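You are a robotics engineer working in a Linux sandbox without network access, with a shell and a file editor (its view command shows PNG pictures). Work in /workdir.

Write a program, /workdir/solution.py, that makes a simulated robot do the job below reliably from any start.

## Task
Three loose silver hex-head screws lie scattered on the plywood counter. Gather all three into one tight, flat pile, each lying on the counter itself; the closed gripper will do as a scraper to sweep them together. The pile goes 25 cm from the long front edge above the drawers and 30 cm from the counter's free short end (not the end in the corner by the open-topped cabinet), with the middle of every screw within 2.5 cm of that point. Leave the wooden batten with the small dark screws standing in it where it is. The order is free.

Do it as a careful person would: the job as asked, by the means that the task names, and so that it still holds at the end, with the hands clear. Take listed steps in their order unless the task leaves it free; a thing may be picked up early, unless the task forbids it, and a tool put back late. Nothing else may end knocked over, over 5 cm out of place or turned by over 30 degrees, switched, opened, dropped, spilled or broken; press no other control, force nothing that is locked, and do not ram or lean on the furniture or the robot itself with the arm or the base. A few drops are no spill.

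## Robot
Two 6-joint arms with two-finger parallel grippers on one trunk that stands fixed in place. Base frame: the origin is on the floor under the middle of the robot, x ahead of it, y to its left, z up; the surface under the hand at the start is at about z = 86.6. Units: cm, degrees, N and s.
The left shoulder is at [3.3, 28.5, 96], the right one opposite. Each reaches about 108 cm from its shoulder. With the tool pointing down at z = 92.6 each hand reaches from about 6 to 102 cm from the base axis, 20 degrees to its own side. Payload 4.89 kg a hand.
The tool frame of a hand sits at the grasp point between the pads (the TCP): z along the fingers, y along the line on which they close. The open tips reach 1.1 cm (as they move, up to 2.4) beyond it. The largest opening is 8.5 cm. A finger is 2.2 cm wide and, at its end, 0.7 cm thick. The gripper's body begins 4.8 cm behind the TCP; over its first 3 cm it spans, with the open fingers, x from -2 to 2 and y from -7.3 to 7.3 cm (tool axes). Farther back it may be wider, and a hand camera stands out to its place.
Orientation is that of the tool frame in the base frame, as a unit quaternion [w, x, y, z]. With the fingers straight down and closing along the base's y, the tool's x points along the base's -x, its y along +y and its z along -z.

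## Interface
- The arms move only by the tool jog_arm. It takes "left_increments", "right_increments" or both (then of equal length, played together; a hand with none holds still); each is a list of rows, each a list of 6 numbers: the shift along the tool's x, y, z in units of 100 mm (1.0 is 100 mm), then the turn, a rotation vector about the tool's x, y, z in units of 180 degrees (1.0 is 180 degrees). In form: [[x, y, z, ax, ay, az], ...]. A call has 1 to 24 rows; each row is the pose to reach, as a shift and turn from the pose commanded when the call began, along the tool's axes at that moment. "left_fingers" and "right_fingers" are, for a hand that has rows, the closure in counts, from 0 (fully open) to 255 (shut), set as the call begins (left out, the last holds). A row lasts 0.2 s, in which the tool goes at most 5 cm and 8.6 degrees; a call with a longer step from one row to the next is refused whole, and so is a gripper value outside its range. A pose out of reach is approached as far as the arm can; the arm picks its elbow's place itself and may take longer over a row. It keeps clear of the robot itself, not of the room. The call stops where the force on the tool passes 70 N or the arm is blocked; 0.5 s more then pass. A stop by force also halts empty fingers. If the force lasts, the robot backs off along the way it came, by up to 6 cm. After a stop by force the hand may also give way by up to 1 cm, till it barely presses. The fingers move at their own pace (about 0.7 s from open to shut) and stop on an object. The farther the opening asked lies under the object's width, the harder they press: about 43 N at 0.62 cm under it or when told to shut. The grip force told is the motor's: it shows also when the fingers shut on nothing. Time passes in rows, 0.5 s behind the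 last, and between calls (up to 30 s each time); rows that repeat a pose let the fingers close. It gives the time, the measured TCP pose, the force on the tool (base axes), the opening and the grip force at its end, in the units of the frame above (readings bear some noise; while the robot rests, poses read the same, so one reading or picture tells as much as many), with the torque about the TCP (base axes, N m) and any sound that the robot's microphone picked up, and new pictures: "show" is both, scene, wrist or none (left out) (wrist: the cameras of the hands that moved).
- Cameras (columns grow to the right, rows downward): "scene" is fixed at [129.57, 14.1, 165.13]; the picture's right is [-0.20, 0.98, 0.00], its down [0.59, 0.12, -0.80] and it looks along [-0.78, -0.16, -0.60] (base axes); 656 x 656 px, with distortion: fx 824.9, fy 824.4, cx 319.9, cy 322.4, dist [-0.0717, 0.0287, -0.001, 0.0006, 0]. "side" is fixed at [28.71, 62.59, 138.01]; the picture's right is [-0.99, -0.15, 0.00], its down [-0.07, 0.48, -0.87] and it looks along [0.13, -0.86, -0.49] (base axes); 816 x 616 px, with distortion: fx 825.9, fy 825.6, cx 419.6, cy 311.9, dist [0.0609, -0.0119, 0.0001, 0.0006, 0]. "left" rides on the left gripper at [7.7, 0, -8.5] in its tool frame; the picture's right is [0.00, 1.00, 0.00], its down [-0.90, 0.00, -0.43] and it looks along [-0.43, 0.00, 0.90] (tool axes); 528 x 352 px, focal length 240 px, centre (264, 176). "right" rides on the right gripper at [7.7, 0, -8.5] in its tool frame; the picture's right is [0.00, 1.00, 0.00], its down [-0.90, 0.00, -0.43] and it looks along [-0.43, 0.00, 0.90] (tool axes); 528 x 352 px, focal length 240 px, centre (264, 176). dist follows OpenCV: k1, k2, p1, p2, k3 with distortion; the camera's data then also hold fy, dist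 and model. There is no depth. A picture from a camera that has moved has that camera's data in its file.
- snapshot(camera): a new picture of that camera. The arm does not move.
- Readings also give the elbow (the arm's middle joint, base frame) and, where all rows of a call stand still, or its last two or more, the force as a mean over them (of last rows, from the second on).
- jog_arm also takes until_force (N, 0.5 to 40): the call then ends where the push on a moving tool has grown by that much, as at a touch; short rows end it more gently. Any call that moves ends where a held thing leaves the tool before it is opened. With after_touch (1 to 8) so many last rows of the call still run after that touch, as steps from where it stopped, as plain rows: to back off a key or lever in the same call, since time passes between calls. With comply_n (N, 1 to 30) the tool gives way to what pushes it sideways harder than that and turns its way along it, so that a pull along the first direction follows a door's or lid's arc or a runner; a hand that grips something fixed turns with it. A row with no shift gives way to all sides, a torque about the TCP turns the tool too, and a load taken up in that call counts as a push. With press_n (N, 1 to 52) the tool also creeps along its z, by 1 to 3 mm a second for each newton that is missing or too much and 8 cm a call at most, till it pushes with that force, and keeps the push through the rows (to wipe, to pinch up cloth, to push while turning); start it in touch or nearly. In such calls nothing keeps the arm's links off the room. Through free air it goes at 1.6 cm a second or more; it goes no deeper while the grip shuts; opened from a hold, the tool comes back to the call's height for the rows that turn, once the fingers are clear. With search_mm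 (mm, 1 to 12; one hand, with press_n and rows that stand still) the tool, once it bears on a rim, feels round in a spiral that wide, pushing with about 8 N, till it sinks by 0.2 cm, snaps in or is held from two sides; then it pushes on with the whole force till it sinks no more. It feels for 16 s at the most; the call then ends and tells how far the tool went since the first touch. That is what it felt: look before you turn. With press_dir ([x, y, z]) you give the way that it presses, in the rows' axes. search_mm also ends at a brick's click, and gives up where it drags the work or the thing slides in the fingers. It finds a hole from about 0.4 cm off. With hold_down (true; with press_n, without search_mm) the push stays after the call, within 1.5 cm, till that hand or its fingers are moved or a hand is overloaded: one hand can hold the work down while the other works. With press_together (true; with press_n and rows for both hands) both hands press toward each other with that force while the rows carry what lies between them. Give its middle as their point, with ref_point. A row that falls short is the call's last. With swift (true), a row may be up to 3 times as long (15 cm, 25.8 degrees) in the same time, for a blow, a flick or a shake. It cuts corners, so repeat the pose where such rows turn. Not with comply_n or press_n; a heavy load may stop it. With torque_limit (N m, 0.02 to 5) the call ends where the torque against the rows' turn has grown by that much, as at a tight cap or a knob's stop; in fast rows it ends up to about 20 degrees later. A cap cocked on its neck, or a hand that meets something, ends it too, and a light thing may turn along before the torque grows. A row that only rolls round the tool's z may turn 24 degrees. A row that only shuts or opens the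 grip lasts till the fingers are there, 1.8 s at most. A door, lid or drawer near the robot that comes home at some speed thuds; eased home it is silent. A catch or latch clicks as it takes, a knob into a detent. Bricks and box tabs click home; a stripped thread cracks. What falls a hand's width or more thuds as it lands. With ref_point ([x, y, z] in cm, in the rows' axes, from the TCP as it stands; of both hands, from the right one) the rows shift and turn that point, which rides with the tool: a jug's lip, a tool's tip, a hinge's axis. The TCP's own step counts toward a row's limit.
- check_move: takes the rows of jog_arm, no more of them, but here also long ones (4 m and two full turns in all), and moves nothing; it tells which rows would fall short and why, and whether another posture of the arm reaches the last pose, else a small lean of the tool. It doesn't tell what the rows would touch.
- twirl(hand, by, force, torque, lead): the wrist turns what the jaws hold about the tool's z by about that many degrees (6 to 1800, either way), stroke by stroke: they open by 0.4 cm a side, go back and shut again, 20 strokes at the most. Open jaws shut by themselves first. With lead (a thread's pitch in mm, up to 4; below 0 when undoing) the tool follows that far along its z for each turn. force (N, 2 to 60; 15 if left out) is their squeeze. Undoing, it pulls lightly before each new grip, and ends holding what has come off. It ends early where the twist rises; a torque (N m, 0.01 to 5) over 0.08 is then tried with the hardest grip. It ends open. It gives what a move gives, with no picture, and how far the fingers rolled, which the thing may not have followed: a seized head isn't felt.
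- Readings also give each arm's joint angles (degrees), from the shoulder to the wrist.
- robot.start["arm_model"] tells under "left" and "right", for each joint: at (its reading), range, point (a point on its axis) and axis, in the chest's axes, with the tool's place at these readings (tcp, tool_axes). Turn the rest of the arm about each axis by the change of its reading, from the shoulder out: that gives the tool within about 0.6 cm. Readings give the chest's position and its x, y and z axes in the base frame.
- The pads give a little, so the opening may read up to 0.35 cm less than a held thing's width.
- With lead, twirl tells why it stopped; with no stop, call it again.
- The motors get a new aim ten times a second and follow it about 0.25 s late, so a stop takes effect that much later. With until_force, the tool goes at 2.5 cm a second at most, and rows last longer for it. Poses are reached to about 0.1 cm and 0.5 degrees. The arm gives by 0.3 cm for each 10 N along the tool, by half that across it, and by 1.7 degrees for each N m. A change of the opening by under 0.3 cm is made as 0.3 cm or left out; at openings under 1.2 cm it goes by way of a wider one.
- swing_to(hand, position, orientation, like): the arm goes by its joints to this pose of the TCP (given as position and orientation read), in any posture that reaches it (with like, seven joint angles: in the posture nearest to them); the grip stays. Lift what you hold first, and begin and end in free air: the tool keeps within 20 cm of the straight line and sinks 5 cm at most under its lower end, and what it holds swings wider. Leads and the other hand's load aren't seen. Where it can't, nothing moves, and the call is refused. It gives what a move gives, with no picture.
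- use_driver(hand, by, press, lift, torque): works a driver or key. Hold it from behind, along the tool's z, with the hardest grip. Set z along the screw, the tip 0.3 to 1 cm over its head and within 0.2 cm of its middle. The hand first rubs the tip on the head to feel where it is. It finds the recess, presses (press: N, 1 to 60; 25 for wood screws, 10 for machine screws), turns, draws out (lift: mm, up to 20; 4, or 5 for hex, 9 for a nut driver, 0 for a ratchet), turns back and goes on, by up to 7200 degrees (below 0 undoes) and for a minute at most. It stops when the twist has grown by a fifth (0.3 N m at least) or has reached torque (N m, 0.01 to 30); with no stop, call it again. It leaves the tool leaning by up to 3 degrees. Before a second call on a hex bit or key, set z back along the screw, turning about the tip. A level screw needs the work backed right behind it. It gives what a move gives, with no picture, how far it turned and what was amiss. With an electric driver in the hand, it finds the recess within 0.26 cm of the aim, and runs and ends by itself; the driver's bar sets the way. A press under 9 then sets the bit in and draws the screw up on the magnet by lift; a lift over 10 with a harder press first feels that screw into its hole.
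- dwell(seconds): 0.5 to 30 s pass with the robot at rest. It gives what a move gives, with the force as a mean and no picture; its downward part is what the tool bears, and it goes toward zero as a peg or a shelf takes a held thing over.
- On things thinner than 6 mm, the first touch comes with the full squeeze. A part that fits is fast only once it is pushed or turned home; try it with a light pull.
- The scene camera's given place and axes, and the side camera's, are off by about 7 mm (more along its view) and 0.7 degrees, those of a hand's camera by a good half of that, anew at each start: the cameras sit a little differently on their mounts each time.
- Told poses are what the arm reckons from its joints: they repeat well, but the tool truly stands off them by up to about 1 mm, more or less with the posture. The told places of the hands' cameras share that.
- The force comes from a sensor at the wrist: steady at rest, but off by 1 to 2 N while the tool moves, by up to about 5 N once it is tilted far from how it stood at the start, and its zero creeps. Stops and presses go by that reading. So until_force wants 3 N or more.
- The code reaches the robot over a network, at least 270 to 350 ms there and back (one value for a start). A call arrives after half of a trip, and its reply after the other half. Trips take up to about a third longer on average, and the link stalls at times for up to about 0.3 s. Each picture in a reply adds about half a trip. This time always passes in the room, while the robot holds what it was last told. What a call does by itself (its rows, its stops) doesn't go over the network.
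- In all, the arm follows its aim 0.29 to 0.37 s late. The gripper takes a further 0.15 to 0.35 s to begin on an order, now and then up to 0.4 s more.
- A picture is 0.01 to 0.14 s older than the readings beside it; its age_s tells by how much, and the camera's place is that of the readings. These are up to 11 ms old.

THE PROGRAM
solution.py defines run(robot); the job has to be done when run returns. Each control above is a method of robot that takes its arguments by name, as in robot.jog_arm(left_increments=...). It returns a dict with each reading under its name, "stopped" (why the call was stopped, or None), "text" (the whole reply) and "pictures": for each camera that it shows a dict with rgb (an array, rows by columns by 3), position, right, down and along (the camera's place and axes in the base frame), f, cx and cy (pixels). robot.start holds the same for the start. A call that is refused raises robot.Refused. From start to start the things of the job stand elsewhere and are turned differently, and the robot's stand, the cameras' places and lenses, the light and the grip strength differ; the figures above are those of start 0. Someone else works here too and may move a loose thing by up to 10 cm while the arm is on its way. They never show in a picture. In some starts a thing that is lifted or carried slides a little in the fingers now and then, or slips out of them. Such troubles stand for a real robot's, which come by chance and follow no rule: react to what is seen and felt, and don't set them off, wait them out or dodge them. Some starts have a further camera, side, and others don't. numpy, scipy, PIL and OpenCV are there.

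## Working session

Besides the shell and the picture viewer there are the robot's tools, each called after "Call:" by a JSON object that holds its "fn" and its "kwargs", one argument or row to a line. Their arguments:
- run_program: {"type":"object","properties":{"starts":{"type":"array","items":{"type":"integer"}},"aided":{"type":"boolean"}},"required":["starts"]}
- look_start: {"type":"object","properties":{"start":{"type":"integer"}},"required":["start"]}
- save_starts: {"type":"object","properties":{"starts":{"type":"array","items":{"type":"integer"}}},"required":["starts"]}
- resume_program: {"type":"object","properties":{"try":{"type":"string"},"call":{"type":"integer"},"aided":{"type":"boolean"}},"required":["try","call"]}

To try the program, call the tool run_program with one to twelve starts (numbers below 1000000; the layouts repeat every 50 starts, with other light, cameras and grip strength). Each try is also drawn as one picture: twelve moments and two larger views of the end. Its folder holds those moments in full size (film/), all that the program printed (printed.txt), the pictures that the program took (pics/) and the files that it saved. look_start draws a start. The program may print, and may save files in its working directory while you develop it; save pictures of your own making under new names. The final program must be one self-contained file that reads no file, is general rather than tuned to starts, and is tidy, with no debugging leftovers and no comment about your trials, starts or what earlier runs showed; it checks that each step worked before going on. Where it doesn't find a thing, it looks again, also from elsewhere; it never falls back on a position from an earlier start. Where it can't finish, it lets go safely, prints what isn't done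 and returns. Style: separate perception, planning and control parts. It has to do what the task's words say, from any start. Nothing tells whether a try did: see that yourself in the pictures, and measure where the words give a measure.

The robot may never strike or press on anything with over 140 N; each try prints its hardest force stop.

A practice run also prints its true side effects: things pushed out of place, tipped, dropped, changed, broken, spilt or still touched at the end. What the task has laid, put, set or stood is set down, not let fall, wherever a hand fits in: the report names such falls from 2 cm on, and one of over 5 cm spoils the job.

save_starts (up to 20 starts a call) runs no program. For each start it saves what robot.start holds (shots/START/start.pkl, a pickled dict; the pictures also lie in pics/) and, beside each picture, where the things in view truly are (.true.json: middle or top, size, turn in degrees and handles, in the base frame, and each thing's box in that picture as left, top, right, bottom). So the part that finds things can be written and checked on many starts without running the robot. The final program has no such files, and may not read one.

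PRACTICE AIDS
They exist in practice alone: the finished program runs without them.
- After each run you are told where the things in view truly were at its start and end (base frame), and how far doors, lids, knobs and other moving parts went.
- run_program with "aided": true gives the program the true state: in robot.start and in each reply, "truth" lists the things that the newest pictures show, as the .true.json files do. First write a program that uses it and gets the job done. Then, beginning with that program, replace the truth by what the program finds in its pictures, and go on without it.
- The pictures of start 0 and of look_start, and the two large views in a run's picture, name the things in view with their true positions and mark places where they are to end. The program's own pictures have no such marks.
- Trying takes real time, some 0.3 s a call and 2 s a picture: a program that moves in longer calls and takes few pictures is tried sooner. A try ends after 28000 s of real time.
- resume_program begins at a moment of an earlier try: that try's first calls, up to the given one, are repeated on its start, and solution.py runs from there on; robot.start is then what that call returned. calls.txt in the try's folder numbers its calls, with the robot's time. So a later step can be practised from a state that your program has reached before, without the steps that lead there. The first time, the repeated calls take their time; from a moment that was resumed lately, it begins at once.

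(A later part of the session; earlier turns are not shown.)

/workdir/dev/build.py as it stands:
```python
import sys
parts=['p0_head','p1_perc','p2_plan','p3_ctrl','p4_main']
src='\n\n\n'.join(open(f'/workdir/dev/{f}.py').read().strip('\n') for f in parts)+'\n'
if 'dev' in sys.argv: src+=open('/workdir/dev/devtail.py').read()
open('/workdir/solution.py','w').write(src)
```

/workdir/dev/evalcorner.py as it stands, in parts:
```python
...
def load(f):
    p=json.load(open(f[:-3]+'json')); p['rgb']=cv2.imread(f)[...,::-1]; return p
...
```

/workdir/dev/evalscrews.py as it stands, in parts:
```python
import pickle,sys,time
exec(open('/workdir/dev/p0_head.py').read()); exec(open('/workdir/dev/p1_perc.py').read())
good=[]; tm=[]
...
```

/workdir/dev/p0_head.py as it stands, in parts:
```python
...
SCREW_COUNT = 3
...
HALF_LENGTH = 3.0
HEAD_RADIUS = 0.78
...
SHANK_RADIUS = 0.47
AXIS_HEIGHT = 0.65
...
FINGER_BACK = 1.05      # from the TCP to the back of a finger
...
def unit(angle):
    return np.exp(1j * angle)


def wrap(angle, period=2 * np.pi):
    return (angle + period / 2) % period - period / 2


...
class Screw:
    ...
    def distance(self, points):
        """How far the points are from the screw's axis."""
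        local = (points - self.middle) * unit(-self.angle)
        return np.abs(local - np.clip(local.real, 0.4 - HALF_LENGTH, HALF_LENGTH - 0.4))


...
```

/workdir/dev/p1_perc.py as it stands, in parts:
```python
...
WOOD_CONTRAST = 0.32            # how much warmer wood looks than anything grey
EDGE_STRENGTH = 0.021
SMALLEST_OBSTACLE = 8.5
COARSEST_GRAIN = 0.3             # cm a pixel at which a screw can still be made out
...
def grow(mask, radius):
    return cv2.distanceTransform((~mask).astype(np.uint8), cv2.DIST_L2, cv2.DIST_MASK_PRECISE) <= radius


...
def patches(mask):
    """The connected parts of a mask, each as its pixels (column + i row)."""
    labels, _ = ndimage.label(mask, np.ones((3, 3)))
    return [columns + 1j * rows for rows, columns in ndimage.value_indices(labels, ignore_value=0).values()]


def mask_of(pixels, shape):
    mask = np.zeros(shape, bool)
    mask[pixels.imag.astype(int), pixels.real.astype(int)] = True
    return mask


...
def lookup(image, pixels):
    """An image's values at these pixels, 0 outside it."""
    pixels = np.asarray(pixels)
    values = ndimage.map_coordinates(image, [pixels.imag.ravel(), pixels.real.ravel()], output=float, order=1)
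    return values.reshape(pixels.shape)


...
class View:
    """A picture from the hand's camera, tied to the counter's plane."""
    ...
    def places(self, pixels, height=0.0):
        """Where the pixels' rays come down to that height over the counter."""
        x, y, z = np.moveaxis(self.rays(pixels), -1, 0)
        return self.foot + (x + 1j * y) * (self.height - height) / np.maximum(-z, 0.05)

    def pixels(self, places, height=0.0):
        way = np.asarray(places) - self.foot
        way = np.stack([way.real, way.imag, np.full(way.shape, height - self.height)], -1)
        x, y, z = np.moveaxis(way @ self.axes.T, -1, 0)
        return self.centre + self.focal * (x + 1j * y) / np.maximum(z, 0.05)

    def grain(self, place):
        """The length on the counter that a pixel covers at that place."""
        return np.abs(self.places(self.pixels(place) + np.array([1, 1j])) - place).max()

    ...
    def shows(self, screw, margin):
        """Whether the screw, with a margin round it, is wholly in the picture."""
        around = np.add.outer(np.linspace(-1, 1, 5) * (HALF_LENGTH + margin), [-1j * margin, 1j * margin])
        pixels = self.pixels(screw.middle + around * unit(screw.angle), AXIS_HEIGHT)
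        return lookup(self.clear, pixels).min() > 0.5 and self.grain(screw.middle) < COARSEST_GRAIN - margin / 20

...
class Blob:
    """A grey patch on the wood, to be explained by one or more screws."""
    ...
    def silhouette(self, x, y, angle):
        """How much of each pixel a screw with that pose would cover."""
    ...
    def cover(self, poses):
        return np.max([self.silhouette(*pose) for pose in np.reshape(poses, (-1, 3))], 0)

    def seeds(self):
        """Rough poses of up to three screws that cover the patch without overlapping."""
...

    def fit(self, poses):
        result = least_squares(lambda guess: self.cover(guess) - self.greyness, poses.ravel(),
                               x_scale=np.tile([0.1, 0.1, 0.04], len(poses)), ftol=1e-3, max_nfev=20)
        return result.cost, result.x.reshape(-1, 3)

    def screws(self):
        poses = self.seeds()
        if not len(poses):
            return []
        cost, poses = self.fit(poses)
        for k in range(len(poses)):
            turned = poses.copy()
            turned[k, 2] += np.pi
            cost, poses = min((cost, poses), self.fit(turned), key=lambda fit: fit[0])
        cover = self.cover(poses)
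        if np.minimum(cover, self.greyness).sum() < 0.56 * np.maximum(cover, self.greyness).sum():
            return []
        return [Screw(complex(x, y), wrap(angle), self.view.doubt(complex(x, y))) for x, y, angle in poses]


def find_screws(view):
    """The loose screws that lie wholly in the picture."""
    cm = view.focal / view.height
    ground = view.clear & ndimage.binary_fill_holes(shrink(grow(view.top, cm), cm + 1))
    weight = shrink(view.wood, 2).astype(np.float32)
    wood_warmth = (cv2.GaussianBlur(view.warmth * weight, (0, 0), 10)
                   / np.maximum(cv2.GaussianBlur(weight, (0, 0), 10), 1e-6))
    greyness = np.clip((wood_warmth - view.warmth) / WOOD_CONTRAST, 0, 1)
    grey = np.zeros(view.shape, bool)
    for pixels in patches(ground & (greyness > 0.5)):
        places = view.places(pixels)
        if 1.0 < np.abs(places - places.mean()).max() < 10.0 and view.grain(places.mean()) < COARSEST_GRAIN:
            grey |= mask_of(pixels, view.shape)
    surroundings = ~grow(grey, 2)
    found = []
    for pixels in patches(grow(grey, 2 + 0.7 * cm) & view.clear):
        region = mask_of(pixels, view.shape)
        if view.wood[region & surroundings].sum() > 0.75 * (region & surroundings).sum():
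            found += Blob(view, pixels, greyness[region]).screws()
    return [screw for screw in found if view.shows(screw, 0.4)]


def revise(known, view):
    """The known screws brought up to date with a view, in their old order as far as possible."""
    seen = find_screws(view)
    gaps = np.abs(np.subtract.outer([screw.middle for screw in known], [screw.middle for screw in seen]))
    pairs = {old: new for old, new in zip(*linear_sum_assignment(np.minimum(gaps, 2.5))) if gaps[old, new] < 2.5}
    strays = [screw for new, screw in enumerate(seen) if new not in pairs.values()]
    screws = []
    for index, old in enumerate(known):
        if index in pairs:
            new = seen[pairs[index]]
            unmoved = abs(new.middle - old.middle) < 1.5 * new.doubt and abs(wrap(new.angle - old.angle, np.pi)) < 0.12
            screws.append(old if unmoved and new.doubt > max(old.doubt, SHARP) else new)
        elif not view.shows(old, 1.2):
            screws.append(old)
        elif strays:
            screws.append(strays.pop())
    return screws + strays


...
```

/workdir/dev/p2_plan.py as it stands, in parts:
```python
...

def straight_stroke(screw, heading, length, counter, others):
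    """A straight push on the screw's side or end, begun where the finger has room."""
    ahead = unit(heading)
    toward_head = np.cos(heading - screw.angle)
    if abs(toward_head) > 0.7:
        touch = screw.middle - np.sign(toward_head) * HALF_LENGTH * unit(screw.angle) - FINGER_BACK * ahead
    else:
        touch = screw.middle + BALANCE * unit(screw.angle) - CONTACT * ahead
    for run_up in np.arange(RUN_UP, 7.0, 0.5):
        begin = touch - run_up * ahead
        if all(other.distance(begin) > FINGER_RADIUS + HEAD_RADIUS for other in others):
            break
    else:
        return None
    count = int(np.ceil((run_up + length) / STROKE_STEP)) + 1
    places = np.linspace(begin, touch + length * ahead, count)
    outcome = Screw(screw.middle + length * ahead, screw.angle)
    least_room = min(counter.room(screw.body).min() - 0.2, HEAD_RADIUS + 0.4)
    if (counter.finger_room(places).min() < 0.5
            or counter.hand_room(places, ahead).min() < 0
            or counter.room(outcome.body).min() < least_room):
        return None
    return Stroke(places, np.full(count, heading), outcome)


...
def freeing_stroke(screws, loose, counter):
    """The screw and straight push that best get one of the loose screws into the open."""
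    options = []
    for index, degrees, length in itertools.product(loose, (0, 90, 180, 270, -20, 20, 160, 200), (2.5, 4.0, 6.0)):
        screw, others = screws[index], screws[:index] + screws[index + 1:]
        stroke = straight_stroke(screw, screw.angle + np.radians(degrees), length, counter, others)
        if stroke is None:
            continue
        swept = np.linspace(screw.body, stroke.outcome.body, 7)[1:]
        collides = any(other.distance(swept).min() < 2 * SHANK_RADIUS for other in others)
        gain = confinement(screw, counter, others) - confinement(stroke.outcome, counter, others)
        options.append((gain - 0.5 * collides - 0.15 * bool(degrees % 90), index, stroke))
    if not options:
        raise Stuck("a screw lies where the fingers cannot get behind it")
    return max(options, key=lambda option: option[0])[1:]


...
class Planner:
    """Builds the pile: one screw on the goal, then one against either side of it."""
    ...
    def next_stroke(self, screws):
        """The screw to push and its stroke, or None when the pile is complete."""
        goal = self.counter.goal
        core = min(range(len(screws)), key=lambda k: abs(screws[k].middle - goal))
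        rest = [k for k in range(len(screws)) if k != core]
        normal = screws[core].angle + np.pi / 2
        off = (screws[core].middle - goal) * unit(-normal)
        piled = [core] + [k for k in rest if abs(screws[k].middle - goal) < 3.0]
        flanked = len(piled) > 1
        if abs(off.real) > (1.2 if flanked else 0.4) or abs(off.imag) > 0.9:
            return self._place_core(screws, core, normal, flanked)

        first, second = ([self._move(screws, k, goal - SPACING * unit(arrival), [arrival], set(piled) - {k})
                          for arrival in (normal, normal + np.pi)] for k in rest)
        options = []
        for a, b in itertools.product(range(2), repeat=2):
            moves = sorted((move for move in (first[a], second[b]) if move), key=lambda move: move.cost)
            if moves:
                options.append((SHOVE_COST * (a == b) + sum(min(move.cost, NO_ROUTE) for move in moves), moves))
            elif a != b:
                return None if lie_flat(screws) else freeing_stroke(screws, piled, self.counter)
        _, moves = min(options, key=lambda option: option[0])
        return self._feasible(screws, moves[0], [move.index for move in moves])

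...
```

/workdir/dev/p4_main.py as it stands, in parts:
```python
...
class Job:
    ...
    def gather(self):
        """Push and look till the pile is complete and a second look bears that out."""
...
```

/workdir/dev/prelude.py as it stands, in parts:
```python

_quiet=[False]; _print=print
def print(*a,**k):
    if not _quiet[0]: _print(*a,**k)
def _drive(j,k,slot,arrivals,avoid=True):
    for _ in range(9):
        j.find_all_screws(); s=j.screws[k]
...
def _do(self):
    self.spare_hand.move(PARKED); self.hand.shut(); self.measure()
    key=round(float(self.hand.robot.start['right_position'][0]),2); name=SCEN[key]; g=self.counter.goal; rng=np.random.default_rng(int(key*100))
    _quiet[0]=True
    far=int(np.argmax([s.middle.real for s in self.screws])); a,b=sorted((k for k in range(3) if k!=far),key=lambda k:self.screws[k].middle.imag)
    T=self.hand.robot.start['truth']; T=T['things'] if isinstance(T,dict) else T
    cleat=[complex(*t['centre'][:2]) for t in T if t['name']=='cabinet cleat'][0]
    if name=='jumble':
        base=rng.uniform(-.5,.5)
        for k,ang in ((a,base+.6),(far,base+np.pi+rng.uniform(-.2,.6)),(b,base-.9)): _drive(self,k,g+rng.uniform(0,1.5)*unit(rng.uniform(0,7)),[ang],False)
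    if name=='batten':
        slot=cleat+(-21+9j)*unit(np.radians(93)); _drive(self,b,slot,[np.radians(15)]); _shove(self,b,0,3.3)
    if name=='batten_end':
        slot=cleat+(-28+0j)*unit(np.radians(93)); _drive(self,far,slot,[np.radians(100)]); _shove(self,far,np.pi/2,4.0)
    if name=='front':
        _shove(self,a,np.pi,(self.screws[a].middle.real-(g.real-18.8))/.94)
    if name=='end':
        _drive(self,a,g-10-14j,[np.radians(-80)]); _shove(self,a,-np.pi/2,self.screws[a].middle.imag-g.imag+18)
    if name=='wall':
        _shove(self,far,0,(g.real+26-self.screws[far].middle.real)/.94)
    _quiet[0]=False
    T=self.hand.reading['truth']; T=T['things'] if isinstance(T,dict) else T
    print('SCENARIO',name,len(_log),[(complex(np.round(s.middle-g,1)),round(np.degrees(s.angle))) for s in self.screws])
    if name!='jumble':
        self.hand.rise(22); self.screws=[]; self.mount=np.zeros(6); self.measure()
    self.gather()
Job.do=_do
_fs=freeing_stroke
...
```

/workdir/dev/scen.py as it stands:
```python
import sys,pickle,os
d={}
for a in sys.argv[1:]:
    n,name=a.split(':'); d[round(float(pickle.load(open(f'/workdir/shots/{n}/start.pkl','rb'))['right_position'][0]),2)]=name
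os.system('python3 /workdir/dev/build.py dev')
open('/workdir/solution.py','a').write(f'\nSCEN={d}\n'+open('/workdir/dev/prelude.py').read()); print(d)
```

```bash
cd /workdir && cat > dev/t.py <<'E'
import pickle,glob,os,multiprocessing as mp
os.environ['OMP_NUM_THREADS']='1'
exec(open('dev/p0_head.py').read()); exec(open('dev/p1_perc.py').read())
cv2.setNumThreads(1)
def run(f):
    L=pickle.load(open(f,'rb')); out=[]
    ALL=[]
    def s2(self):
        p=self.seeds()
        if len(p):
            c,q=self.fit(p); cv=self.cover(q); iou=np.minimum(cv,self.greyness).sum()/np.maximum(cv,self.greyness).sum()
            n=sum(np.abs(self.places-t).min()<.7 for t in T)
            s=Screw(complex(*q[0,:2]),q[0,2])
            out.append((f,i,n,len(p),self.greyness.sum()/self.silhouette(*q[0]).sum(),iou,bool(self.view.shows(s,.4)),s.middle,self.view.grain(s.middle)))
        return []
    Blob.screws=s2
    for i,e in enumerate(L):
        T=[complex(*t['centre'][:2]) for t in e[2] if t['name']=='lag screw']
        find_screws(View(e[1],86.6,np.zeros(6)))
    return out
with mp.Pool(2) as p: R=sum(p.map(run,sorted(glob.glob('runs/01[345]_*/log.pkl'))),[])
for n in (1,2,3):
    a=np.array([r[4] for r in R if r[2]==n and r[6]]); print(n,len(a),np.round(np.percentile(a,[0,1,50,99,100]),2),np.round(np.percentile([r[5] for r in R if r[2]==n and r[6]],[0,1,50]),2))
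print([(r[0][5:16],r[1],r[3],round(r[4],1),round(r[5],2),r[6],complex(np.round(r[7])),round(r[8],2)) for r in R if r[2]==0 and r[5]>.5])
E
python3 dev/t.py | sed 's/np.float64//g'
```

```text
1 724 [0.8  0.87 1.06 1.7  2.2 ] [0.46 0.57 0.73]
2 64 [1.74 1.79 2.2  2.55 2.58] [0.71 0.71 0.76]
3 116 [2.8  2.83 3.62 4.02 4.15] [0.48 0.52 0.75]
[('013_start10', 1, 1, (1.0), (0.51), False, (30-26j), (0.11)), ('013_start10', 4, 2, (2.1), (0.7), True, (24+30j), (0.17)), ('013_start10', 7, 2, (2.6), (0.6), True, (24+27j), (0.17)), ('013_start10', 15, 1, (0.9), (0.86), False, (23+6j), (0.07)), ('013_start10', 15, 1, (0.9), (0.76), False, (31-17j), (0.08)), ('013_start10', 25, 1, (1.1), (0.74), False, (79-35j), (0.24)), ('013_start11', 1, 1, (1.0), (0.58), True, (22-32j), (0.11)), ('013_start11', 10, 1, (1.0), (0.74), False, (26-9j), (0.09)), ('013_start11', 11, 2, (1.9), (0.75), False, (83+25j), (0.17)), ('013_start12', 1, 1, (1.1), (0.55), True, (26-31j), (0.11)), ('013_start12', 13, 1, (1.0), (0.81), False, (30+0j), (0.11)), ('013_start12', 15, 1, (0.9), (0.79), False, (30-8j), (0.08)), ('013_start12', 19, 1, (1.0), (0.79), False, (30+3j), (0.12)), ('013_start13', 11, 1, (1.1), (0.65), False, (87+24j), (0.16)), ('013_start13', 21, 1, (1.1), (0.56), False, (51-30j), (0.07)), ('013_start19', 2, 1, (1.2), (0.75), False, (69+7j), (0.18)), ('013_start19', 8, 1, (1.0), (0.65), False, (68+6j), (0.19)), ('013_start19', 15, 1, (1.0), (0.68), False, (85-21j), (0.23)), ('013_start19', 17, 1, (0.9), (0.68), False, (69+8j), (0.16)), ('013_start19', 23, 1, (0.9), (0.83), False, (30+5j), (0.09)), ('013_start20', 6, 1, (0.6), (0.5), True, (36-25j), (0.13)), ('013_start20', 13, 1, (1.0), (0.87), False, (82+16j), (0.15)), ('013_start20', 21, 1, (1.1), (0.72), False, (79-35j), (0.24)), ('014_start14',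 1, 1, (0.8), (0.54), True, (25-6j), (0.11)), ('014_start14', 4, 1, (0.9), (0.53), True, (25+34j), (0.18)), ('014_start14', 10, 2, (1.6), (0.63), True, (24+25j), (0.12)), ('014_start14', 12, 2, (2.0), (0.63), True, (24+29j), (0.14)), ('014_start14', 15, 2, (1.8), (0.64), True, (24+29j), (0.17)), ('014_start14', 19, 1, (1.1), (0.69), False, (60+6j), (0.07)), ('014_start14', 25, 1, (1.1), (0.62), False, (31-10j), (0.07)), ('014_start14', 32, 1, (0.9), (0.81), False, (24-20j), (0.09)), ('014_start15', 1, 1, (0.9), (0.56), True, (30-17j), (0.11)), ('014_start15', 8, 1, (1.1), (0.7), False, (39-6j), (0.08)), ('014_start15', 13, 1, (1.3), (0.69), False, (60-3j), (0.13)), ('014_start15', 23, 2, (1.5), (0.73), False, (52-10j), (0.09)), ('014_start15', 24, 1, (1.1), (0.65), False, (87+15j), (0.17)), ('014_start16', 1, 1, (1.1), (0.55), True, (21-27j), (0.11)), ('014_start16', 4, 3, (2.5), (0.65), True, (25+23j), (0.18)), ('014_start16', 7, 2, (1.9), (0.72), False, (24+36j), (0.18)), ('014_start16', 16, 1, (1.3), (0.56), True, (25+34j), (0.14)), ('014_start16', 26, 1, (1.0), (0.72), False, (32-8j), (0.07)), ('014_start16', 29, 1, (1.0), (0.68), False, (82-25j), (0.23)), ('014_start16', 30, 1, (1.0), (0.75), False, (25-9j), (0.07)), ('014_start17', 7, 1, (1.1), (0.61), False, (38+16j), (0.16)), ('014_start17', 13, 1, (1.0), (0.67), False, (89+38j), (0.21)), ('014_start17', 15, 1, (1.0), (0.73), False, (89+40j), (0.22)), ('014_start17', 19, 1, (0.7), (0.54), True, (59+19j), (0.13)), ('014_start17', 21, 1, (0.6), (0.51), True, (58+20j), (0.11)), ('014_start17', 23, 1, (0.6), (0.5), True, (60+20j), (0.13)), ('014_start17', 24, 1, (1.0), (0.83), False, (28+7j), (0.07)), ('014_start17', 24, 1, (0.9), (0.58), False, (29+23j), (0.07)), ('014_start18', 1, 1, (1.0), (0.55), True, (25-13j),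 (0.11)), ('014_start18', 11, 1, (1.2), (0.62), False, (83+8j), (0.1)), ('014_start18', 14, 1, (1.3), (0.54), False, (83+12j), (0.11)), ('014_start21', 1, 1, (1.2), (0.62), True, (27-27j), (0.11)), ('014_start21', 10, 1, (1.0), (0.75), False, (30+15j), (0.08)), ('014_start21', 16, 1, (1.3), (0.65), False, (88-29j), (0.21)), ('015_start22', 1, 1, (0.7), (0.52), True, (24-10j), (0.11)), ('015_start22', 16, 1, (0.9), (0.78), False, (24+3j), (0.07)), ('015_start22', 18, 1, (1.0), (0.71), False, (25+8j), (0.12)), ('015_start22', 20, 1, (0.9), (0.81), False, (25-4j), (0.07)), ('015_start22', 27, 1, (1.1), (0.66), False, (24+30j), (0.13)), ('015_start22', 37, 1, (0.8), (0.63), False, (25+30j), (0.11)), ('015_start22', 47, 1, (1.0), (0.84), False, (23+6j), (0.08)), ('015_start22', 51, 1, (1.0), (0.64), False, (25+51j), (0.21)), ('015_start22', 57, 1, (1.0), (0.77), False, (23-6j), (0.07)), ('015_start22', 70, 1, (1.0), (0.67), False, (23+33j), (0.07)), ('015_start22', 75, 1, (1.1), (0.63), False, (23+39j), (0.17)), ('015_start22', 79, 1, (1.0), (0.78), False, (23+8j), (0.07)), ('015_start22', 83, 2, (2.6), (0.52), True, (25+28j), (0.16)), ('015_start22', 105, 1, (1.1), (0.76), False, (25+41j), (0.17)), ('015_start23', 16, 1, (0.8), (0.56), True, (30-11j), (0.11)), ('015_start23', 22, 1, (1.1), (0.74), False, (51-36j), (0.09)), ('015_start23', 28, 1, (1.1), (0.75), False, (29+49j), (0.21)), ('015_start23', 41, 1, (1.2), (0.53), False, (29+15j), (0.14)), ('015_start24', 18, 1, (1.1), (0.69), False, (74-30j), (0.09)), ('015_start24', 32, 1, (1.1), (0.62), False, (44-30j), (0.07)), ('015_start25', 1, 1, (0.8), (0.53), True, (24-12j), (0.11)), ('015_start25', 11, 1, (0.9), (0.53), True, (24-12j), (0.11)), ('015_start25', 21, 1, (1.0), (0.82), False, (22+6j), (0.07)), ('015_start25',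 25, 1, (1.2), (0.63), False, (83+24j), (0.15)), ('015_start26', 1, 1, (1.2), (0.59), True, (22-26j), (0.11)), ('015_start26', 7, 1, (1.1), (0.74), False, (43-34j), (0.09)), ('015_start26', 14, 1, (1.1), (0.61), True, (22-27j), (0.11)), ('015_start26', 20, 1, (1.2), (0.7), False, (44-34j), (0.09)), ('015_start26', 22, 2, (1.8), (0.74), False, (82+25j), (0.15)), ('015_start26', 28, 2, (1.7), (0.76), False, (46-4j), (0.08)), ('015_start27', 4, 1, (1.0), (0.58), True, (23+34j), (0.17)), ('015_start27', 18, 1, (1.0), (0.56), True, (23+34j), (0.17)), ('015_start28', 4, 2, (2.0), (0.64), True, (25+30j), (0.17)), ('015_start28', 7, 1, (1.1), (0.65), True, (25+36j), (0.17)), ('015_start28', 18, 1, (0.6), (0.53), True, (52+23j), (0.1)), ('015_start28', 23, 2, (2.1), (0.68), False, (25+37j), (0.18)), ('015_start28', 32, 2, (1.9), (0.71), True, (25+29j), (0.17)), ('015_start28', 37, 1, (0.8), (0.58), False, (25+20j), (0.07)), ('015_start28', 40, 1, (0.9), (0.76), False, (24+0j), (0.09)), ('015_start28', 41, 1, (0.9), (0.75), False, (25+44j), (0.23))]
```

```bash
cd /workdir && cat > dev/t.py <<'E'
import pickle
exec(open('dev/p0_head.py').read()); exec(open('dev/p1_perc.py').read())
ims=[]
for r,i,z in (('013_start10',4,24+30j),('014_start14',10,24+25j),('014_start16',4,25+23j),('013_start11',1,22-32j),('014_start21',1,27-27j),('014_start15',1,30-17j),('014_start17',19,59+19j),('014_start17',21,58+20j),('015_start28',18,52+23j),('013_start20',6,36-25j)):
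    e=pickle.load(open(f'runs/{r}/log.pkl','rb'))[i]; v=View(e[1],86.6,np.zeros(6))
    p=v.pixels(z,.6); r=int(9/v.grain(z)); im=np.pad(np.asarray(e[1]['rgb']),((150,150),(150,150),(0,0)))[int(p.imag)+150-r:int(p.imag)+150+r,int(p.real)+150-r:int(p.real)+150+r]
    im=cv2.resize(im,(240,240),interpolation=cv2.INTER_CUBIC)[:,:,::-1].copy(); cv2.circle(im,(120,120),30,(0,0,255)); ims.append(im)
cv2.imwrite('dev/g.png',np.vstack([np.hstack(ims[i:i+5]) for i in range(0,len(ims),5)]))
E
python3 dev/t.py
```

```text
(no output)
```

View /workdir/dev/g.png

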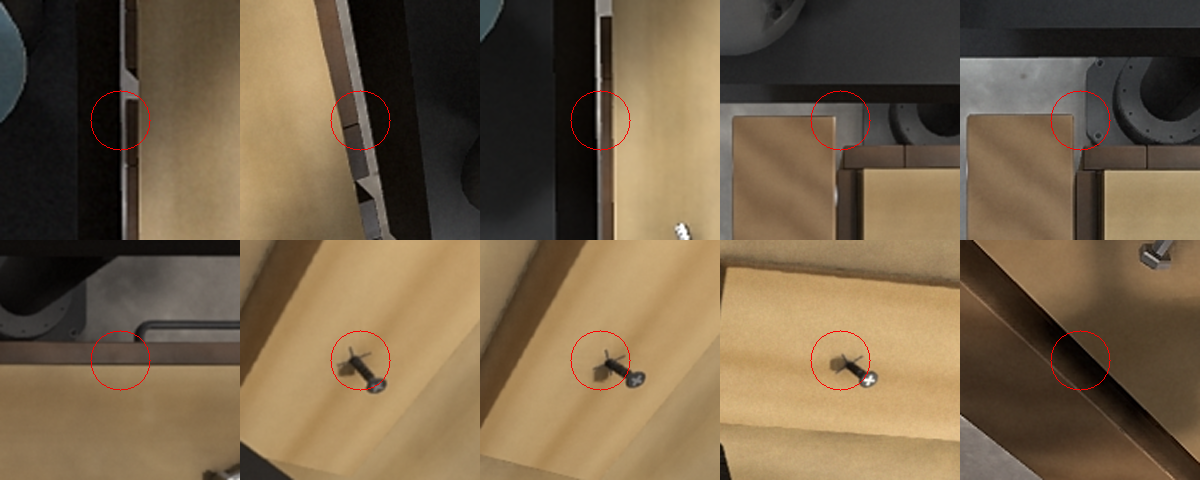

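```bash
cd /workdir && cat > dev/t.py <<'E'
import pickle,glob
exec(open('dev/p0_head.py').read()); exec(open('dev/p1_perc.py').read())
for f in sorted(glob.glob('runs/01[345]_*/log.pkl')):
    L=pickle.load(open(f,'rb')); o=[(i,len(e[4])) for i,e in enumerate(L) if len(e[4])>3]
    if o: print(f,o)
ims=[]
_s=Blob.screws
def s2(self):
    r=_s(self); px=self.view.pixels(self.places,AXIS_HEIGHT); im[np.round(px.imag).astype(int),np.round(px.real).astype(int),1]=255*self.greyness; print(np.round(self.places.mean()),[(np.round(s.middle),self.view.shows(s,.4)) for s in r]); return r
Blob.screws=s2
for r,i in (('013_start10',4),('014_start14',10),('013_start11',1),('014_start21',1)):
    e=pickle.load(open(f'runs/{r}/log.pkl','rb'))[i]; v=View(e[1],86.6,np.zeros(6)); im=np.array(e[1]['rgb'])[:,:,::-1].copy()
    print(r,len(find_screws(v))); ims.append(im)
cv2.imwrite('dev/g.png',np.vstack([np.hstack(ims[:2]),np.hstack(ims[2:])]))
E
python3 dev/t.py | sed 's/np.complex128//g'
```

```text
runs/013_start10/log.pkl [(4, 4), (5, 4), (6, 4), (7, 5)]
runs/014_start14/log.pkl [(12, 5), (13, 5), (14, 5), (15, 4), (28, 4), (29, 4)]
runs/014_start15/log.pkl [(24, 4)]
runs/014_start16/log.pkl [(4, 5), (5, 5), (6, 5), (7, 4), (18, 4), (19, 4)]
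runs/014_start21/log.pkl [(17, 4)]
runs/015_start27/log.pkl [(4, 4), (5, 4), (6, 4), (7, 4)]
runs/015_start28/log.pkl [(4, 4), (5, 4), (6, 4), (7, 4), (23, 4), (24, 4), (27, 4), (28, 4), (29, 4), (30, 4), (31, 4), (32, 4)]
(24+33j) [((24+30j), np.True_), ((24+36j), np.False_)]
(29+10j) [((29+10j), np.True_)]
013_start10 2
(36+10j) [((36+10j), np.True_)]
(57+6j) [((57+6j), np.False_)]
(24+27j) [((24+24j), np.True_), ((24+31j), np.True_)]
014_start14 3
(24-32j) [((22-32j), np.True_)]
(38-11j) [((38-10j), np.True_)]
013_start11 2
(30-27j) [((27-27j), np.True_)]
(41-14j) [((42-16j), np.False_)]
014_start21 1
```

View /workdir/dev/g.png

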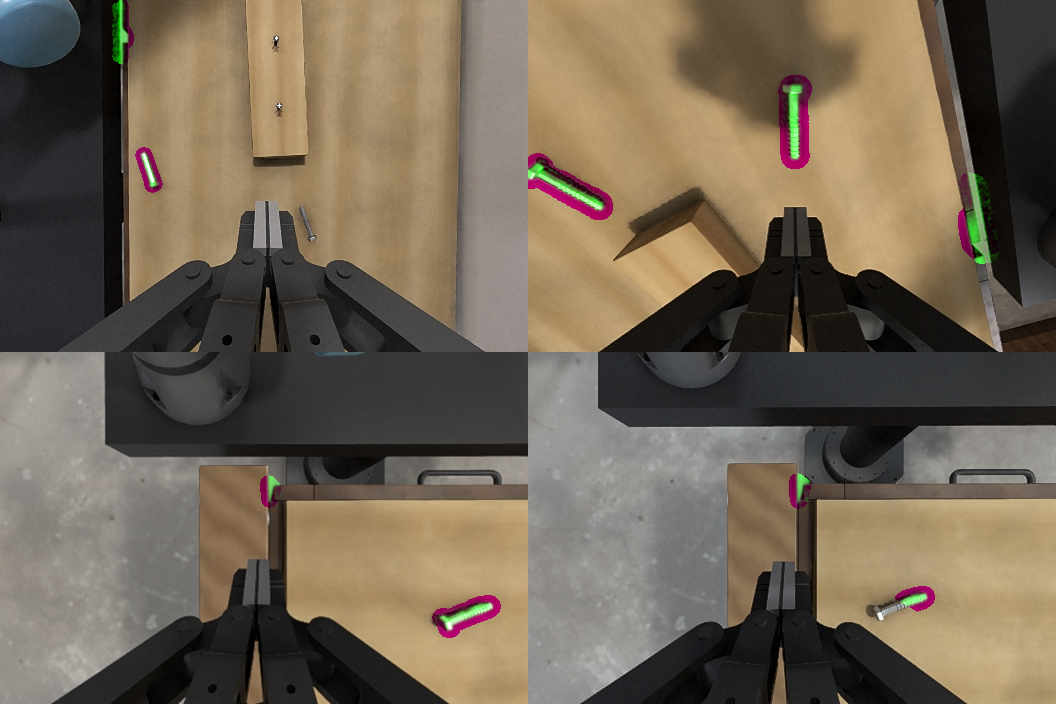

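```bash
cd /workdir && cp dev/p1_perc.py dev/p1_perc.bak1 && python3 - <<'E'
p='dev/p1_perc.py'; s=open(p).read()
s=s.replace('''    def fit(self, poses):''','''    def bundle(self, angle, count):
        """Rough poses of screws that lie side by side, too close to be picked out singly."""
        middle = np.average(self.places, weights=self.greyness)
        places = middle + 2.4j * SHANK_RADIUS * (np.arange(count) - (count - 1) / 2) * unit(angle)
        return np.c_[places.real, places.imag, np.full(count, angle)]

    def fit(self, poses):''')
s=s.replace('''        cost, poses = self.fit(poses)
        for k in range(len(poses)):
            turned = poses.copy()
            turned[k, 2] += np.pi
            cost, poses = min((cost, poses), self.fit(turned), key=lambda fit: fit[0])
''','''        cost, poses = self.fit(poses)
        area = self.greyness.sum() / max(self.silhouette(*pose).sum() for pose in poses)
        count = min(len(poses) + (area > 1.1 * len(poses) + 1), SCREW_COUNT)
        for angle in poses[:, 2] if count > 1 else ():
            cost, poses = min((cost, poses), self.fit(self.bundle(angle, count)), key=lambda fit: fit[0])
        for k in range(len(poses)):
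            turned = poses.copy()
            turned[k, 2] += np.pi
            cost, poses = min((cost, poses), self.fit(turned), key=lambda fit: fit[0])
''')
open(p,'w').write(s)
E
cat > dev/evalphantom.py <<'E'
import pickle,glob,os,multiprocessing as mp,time
os.environ['OMP_NUM_THREADS']='1'
exec(open('/workdir/dev/p0_head.py').read()); src=open('/workdir/dev/p1_perc.py').read()
src=src.replace("            found += Blob(view, pixels, greyness[region]).screws()\n","""            for s in Blob(view, pixels, greyness[region]).screws():
                ax=view.pixels(s.body,AXIS_HEIGHT); g=lookup(greyness,ax)
                sur=region&surroundings; b=view.brightness[sur]-np.percentile(view.brightness[view.top],50)
                s.f=(lookup(region,ax).min(),np.sort(g)[0],np.sort(g)[1],np.percentile(b,10),np.percentile(b,25),view.wood[sur].mean()); found.append(s)
""")
exec(src); cv2.setNumThreads(1)
def run(f):
    out=[]
    for i,e in enumerate(pickle.load(open(f,'rb'))):
        T=[complex(*t['centre'][:2]) for t in e[2] if t['name']=='lag screw']; v=View(e[1],86.6,np.zeros(6))
        for s in find_screws(v): out.append((f[14:25],i,min([abs(s.middle-t) for t in T],default=9)<2.2,s.middle,s.f))
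    return out
with mp.Pool(2) as p: R=sum(p.map(run,sorted(glob.glob('/workdir/runs/01[0345]_*/log.pkl'))),[])
np.set_printoptions(precision=2,suppress=True)
a=np.array([r[4] for r in R if r[2]]); print(len(a)); print(np.percentile(a,[0,.3,1,5,50],axis=0))
for r in R:
    if not r[2]: print(r[0],r[1],complex(np.round(r[3])),np.array(r[4]))
E
time python3 dev/evalphantom.py
```

```text
1287
[[ 0.    0.    0.43 -1.73 -1.34  0.85]
 [ 1.    0.08  0.76 -1.54 -1.29  0.89]
 [ 1.    0.45  0.81 -1.37 -1.1   0.99]
 [ 1.    0.73  0.89 -1.08 -0.82  1.  ]
 [ 1.    0.96  1.   -0.59 -0.25  1.  ]]
013_start10 4 (24+30j) [ 0.    0.63  0.66 -2.01 -1.93  0.83]
013_start10 7 (24+27j) [ 1.    0.77  0.83 -2.03 -1.97  0.85]
013_start10 7 (24+35j) [ 1.    0.75  0.77 -2.03 -1.97  0.85]
013_start11 1 (22-32j) [ 0.    0.66  0.71 -0.77 -0.7   0.81]
013_start12 1 (27-31j) [ 0.    0.8   0.86 -0.75 -0.7   0.8 ]
014_start14 10 (24+24j) [ 1.    0.68  0.69 -1.83 -1.78  0.75]
014_start14 10 (24+31j) [ 0.    0.53  0.65 -1.83 -1.78  0.75]
014_start14 12 (24+29j) [ 1.    0.62  0.7  -1.83 -1.78  0.77]
014_start14 12 (24+25j) [ 1.    0.67  0.67 -1.83 -1.78  0.77]
014_start14 15 (24+29j) [ 0.    0.23  0.4  -1.97 -1.91  0.79]
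014_start15 1 (30-17j) [ 0.    0.43  0.47 -0.39 -0.35  0.77]
014_start16 1 (21-26j) [ 0.    0.72  0.73 -0.75 -0.69  0.82]
014_start16 4 (25+23j) [ 1.    0.71  0.72 -1.99 -1.91  0.94]
014_start16 4 (25+29j) [ 1.    0.61  0.66 -1.99 -1.91  0.94]
014_start16 7 (25+29j) [ 0.    0.53  0.7  -1.93 -1.9   0.87]
014_start16 16 (25+34j) [ 0.    0.66  0.77 -1.82 -1.73  0.76]
014_start21 1 (27-27j) [ 0.    0.79  0.86 -0.83 -0.75  0.81]
015_start26 1 (22-26j) [ 0.    0.74  0.78 -0.76 -0.71  0.81]
015_start26 14 (22-27j) [ 0.    0.76  0.76 -0.76 -0.69  0.82]
015_start27 4 (23+34j) [ 0.    0.07  0.09 -2.03 -1.97  0.95]
015_start28 4 (25+30j) [ 1.    0.56  0.66 -1.99 -1.9   0.88]
015_start28 7 (25+36j) [ 1.    0.78  0.78 -1.94 -1.85  0.86]
015_start28 23 (25+30j) [ 1.    0.76  0.79 -1.96 -1.85  0.92]
015_start28 32 (25+29j) [ 1.    0.7   0.71 -1.98 -1.88  0.9 ]
real	1m1.142s
user	1m46.285s
sys	0m1.447s
```

```bash
cd /workdir && python3 - <<'E'
p='dev/p1_perc.py'; s=open(p).read()
s=s.replace('''    cm = view.focal / view.height
    ground =''','''    if not view.top.any():
        return []
    cm = view.focal / view.height
    ground =''')
a=s.index("    surroundings = ~grow(grey, 2)"); b=s.index("def revise")
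s=s[:a]+'''    surroundings = ~grow(grey, 2)
    lit_wood = view.wood & (view.brightness > np.median(view.brightness[view.top]) - DEEPEST_SHADOW)
    found = []
    for pixels in patches(grow(grey, 2 + 0.7 * cm) & view.clear):
        region = mask_of(pixels, view.shape)
        if lit_wood[region & surroundings].sum() > 0.75 * (region & surroundings).sum():
            found += [screw for screw in Blob(view, pixels, greyness[region]).screws()
                      if lookup(region, view.pixels(screw.body, AXIS_HEIGHT)).min() > 0.5]
    return [screw for screw in found if view.shows(screw, 0.4)]


'''+s[b:]
s=s.replace("EDGE_STRENGTH = 0.021\n","DEEPEST_SHADOW = 1.6            # how much darker wood may look, as a logarithm\nEDGE_STRENGTH = 0.021\n")
open(p,'w').write(s)

p='dev/p2_plan.py'; s=open(p).read()
s=s.replace("            elif a != b:\n                return None if","            else:\n                return None if")
s=s.replace('''        touch = screw.middle - np.sign(toward_head) * HALF_LENGTH * unit(screw.angle) - FINGER_BACK * ahead
''','''        touch = screw.middle - np.sign(toward_head) * HALF_LENGTH * unit(screw.angle) - FINGER_BACK * ahead
        # The finger is wider than a screw, so it keeps to one side to miss a neighbour.
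        touch = next((place for place in touch + 1j * ahead * np.array([0, 0.8, -0.8])
                      if not brushes(np.linspace(place, place + length * ahead, 8), others)), touch)
''')
s=s.replace('''def straight_stroke(''','''def brushes(finger_places, screws):
    return any(screw.distance(finger_places).min() < FINGER_BACK + HEAD_RADIUS for screw in screws)


def straight_stroke(''')
s=s.replace('''        collides = any(other.distance(swept).min() < 2 * SHANK_RADIUS for other in others)
''','''        collides = (brushes(stroke.places, others)
                    or any(other.distance(swept).min() < 1.6 * SHANK_RADIUS for other in others))
''')
open(p,'w').write(s)
E
cat > dev/evalcount.py <<'E'
import pickle,glob,os,sys,multiprocessing as mp,time
os.environ['OMP_NUM_THREADS']='1'
exec(open('/workdir/dev/p0_head.py').read()); exec(open('/workdir/dev/p1_perc.py').read()); cv2.setNumThreads(1)
def run(f):
    out=[]
    for i,e in enumerate(pickle.load(open(f,'rb'))):
        T=[Screw(complex(*t['centre'][:2]),np.radians(t['yaw'])) for t in e[2] if t['name']=='lag screw']; v=View(e[1],86.6,np.zeros(6)); t0=time.time()
        S=find_screws(v); dt=time.time()-t0
        d=np.abs(np.subtract.outer([t.middle for t in T],[s.middle for s in S])); m={a:b for a,b in zip(*linear_sum_assignment(d)) if d[a,b]<2.2}
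        miss=[k for k,t in enumerate(T) if k not in m and v.shows(t,1.2)]; flip=sum(abs(wrap(S[b].angle-T[a].angle-np.pi))>.25 for a,b in m.items())
        out.append((f[14:25],i,len(m),len(miss),len(S)-len(m),flip,dt))
    return out
with mp.Pool(2) as p: R=sum(p.map(run,sorted(sum((glob.glob(f'/workdir/runs/{a}_*/log.pkl') for a in sys.argv[1:]),[]))),[])
print('views',len(R),'found',sum(r[2] for r in R),'max time %.2f'%max(r[6] for r in R))
for n,k in (('miss',3),('phantom',4),('angle',5)): print(n,[(r[0],r[1],int(r[k])) for r in R if r[k]])
E
python3 dev/evalcount.py '01[0345]'; python3 dev/stress.py 0 200
```

```text
views 702 found 1284 max time 0.63
miss [('015_start23', 18, 1), ('015_start25', 17, 1), ('015_start28', 22, 1), ('015_start28', 25, 1)]
phantom []
angle [('015_start22', 22, 1), ('015_start22', 37, 1)]
0 mean 10.1 maxd 1.69 []
1 mean 9.7 maxd 1.73 []
2 mean 11.4 maxd 1.72 [(159, 34, '')]
3 mean 11.4 maxd 1.79 [(13, 20, ''), (33, 32, ''), (81, 19, '')]
4 mean 10.0 maxd 1.74 [(19, -1, ''), (107, -1, ''), (180, -1, '')]
```

```bash
cd /workdir && cat > dev/t.py <<'E'
import pickle
exec(open('dev/p0_head.py').read()); exec(open('dev/p1_perc.py').read())
ims=[]
for r,i in (('015_start23',18),('015_start25',17),('015_start28',22),('015_start28',25)):
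    e=pickle.load(open(f'runs/{r}/log.pkl','rb'))[i]; v=View(e[1],86.6,np.zeros(6)); S=find_screws(v)
    T=[Screw(complex(*t['centre'][:2]),np.radians(t['yaw'])) for t in e[2] if t['name']=='lag screw']
    z=[t.middle for t in T if v.shows(t,1.2) and all(abs(s.middle-t.middle)>2.2 for s in S)][0]
    p=v.pixels(z,.6); r=int(9/v.grain(z)); im=np.pad(np.asarray(e[1]['rgb']),((150,150),(150,150),(0,0)))[int(p.imag)+150-r:int(p.imag)+150+r,int(p.real)+150-r:int(p.real)+150+r]
    im=cv2.resize(im,(240,240),interpolation=cv2.INTER_CUBIC)[:,:,::-1].copy(); cv2.circle(im,(120,120),50,(0,0,255)); ims.append(im); print(z,v.grain(z))
cv2.imwrite('dev/g.png',np.hstack(ims))
E
python3 dev/t.py
```

```text
(55.3+12.8j) 0.17452625963526566
(27.2-5.3j) 0.08683636774056498
(50.4+11.3j) 0.17317023356654768
(50.4+11.3j) 0.17280933788724595
```

View /workdir/dev/g.png

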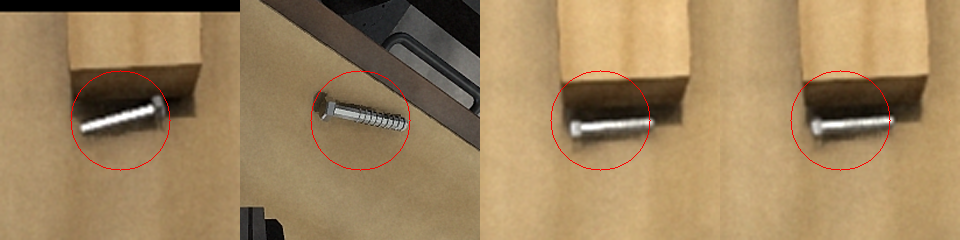

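```bash
cd /workdir && python3 - <<'E'
p='dev/prelude.py'; s=open(p).read()
s=s.replace("    _quiet[0]=False\n","""    if name in('bundle','near','pair'):
        self.counter.goal=g+{'bundle':-3-7j,'near':2.2+2j,'pair':-3-7j}[name]
        _ns=Planner.next_stroke
        if name=='pair': Planner.next_stroke=lambda p,S:None if sum(abs(s.middle-p.counter.goal)<1.9 for s in S)>1 else _ns(p,S)
        self.gather(); Planner.next_stroke=_ns; self.counter.goal=g
    if name=='shove': globals()['SHOVE_COST']=-100
    _quiet[0]=False
""")
s=s.replace("if name!='jumble':","if name not in('jumble','bundle','near','pair','shove'):")
s=s.replace("    if not _quiet[0]: _print(*a,**k)","    if not _quiet[0]:\n        _lines[0]+=1\n        if _lines[0]<36 or str(a[0])[:4] in('Done','Not ','goal'): _print(*a,**k)")
s=s.replace("_quiet=[False];","_lines=[0]; _quiet=[False];")
s=s.replace("    self.gather()\nJob","    globals()['MAX_STEPS']=40; self.gather()\nJob")
open(p,'w').write(s)
E
python3 dev/scen.py 22:jumble 30:bundle 32:near 33:pair 34:shove
```

```text
{61.54: 'jumble', 58.82: 'bundle', 61.31: 'near', 64.3: 'pair', 51.54: 'shove'}
```

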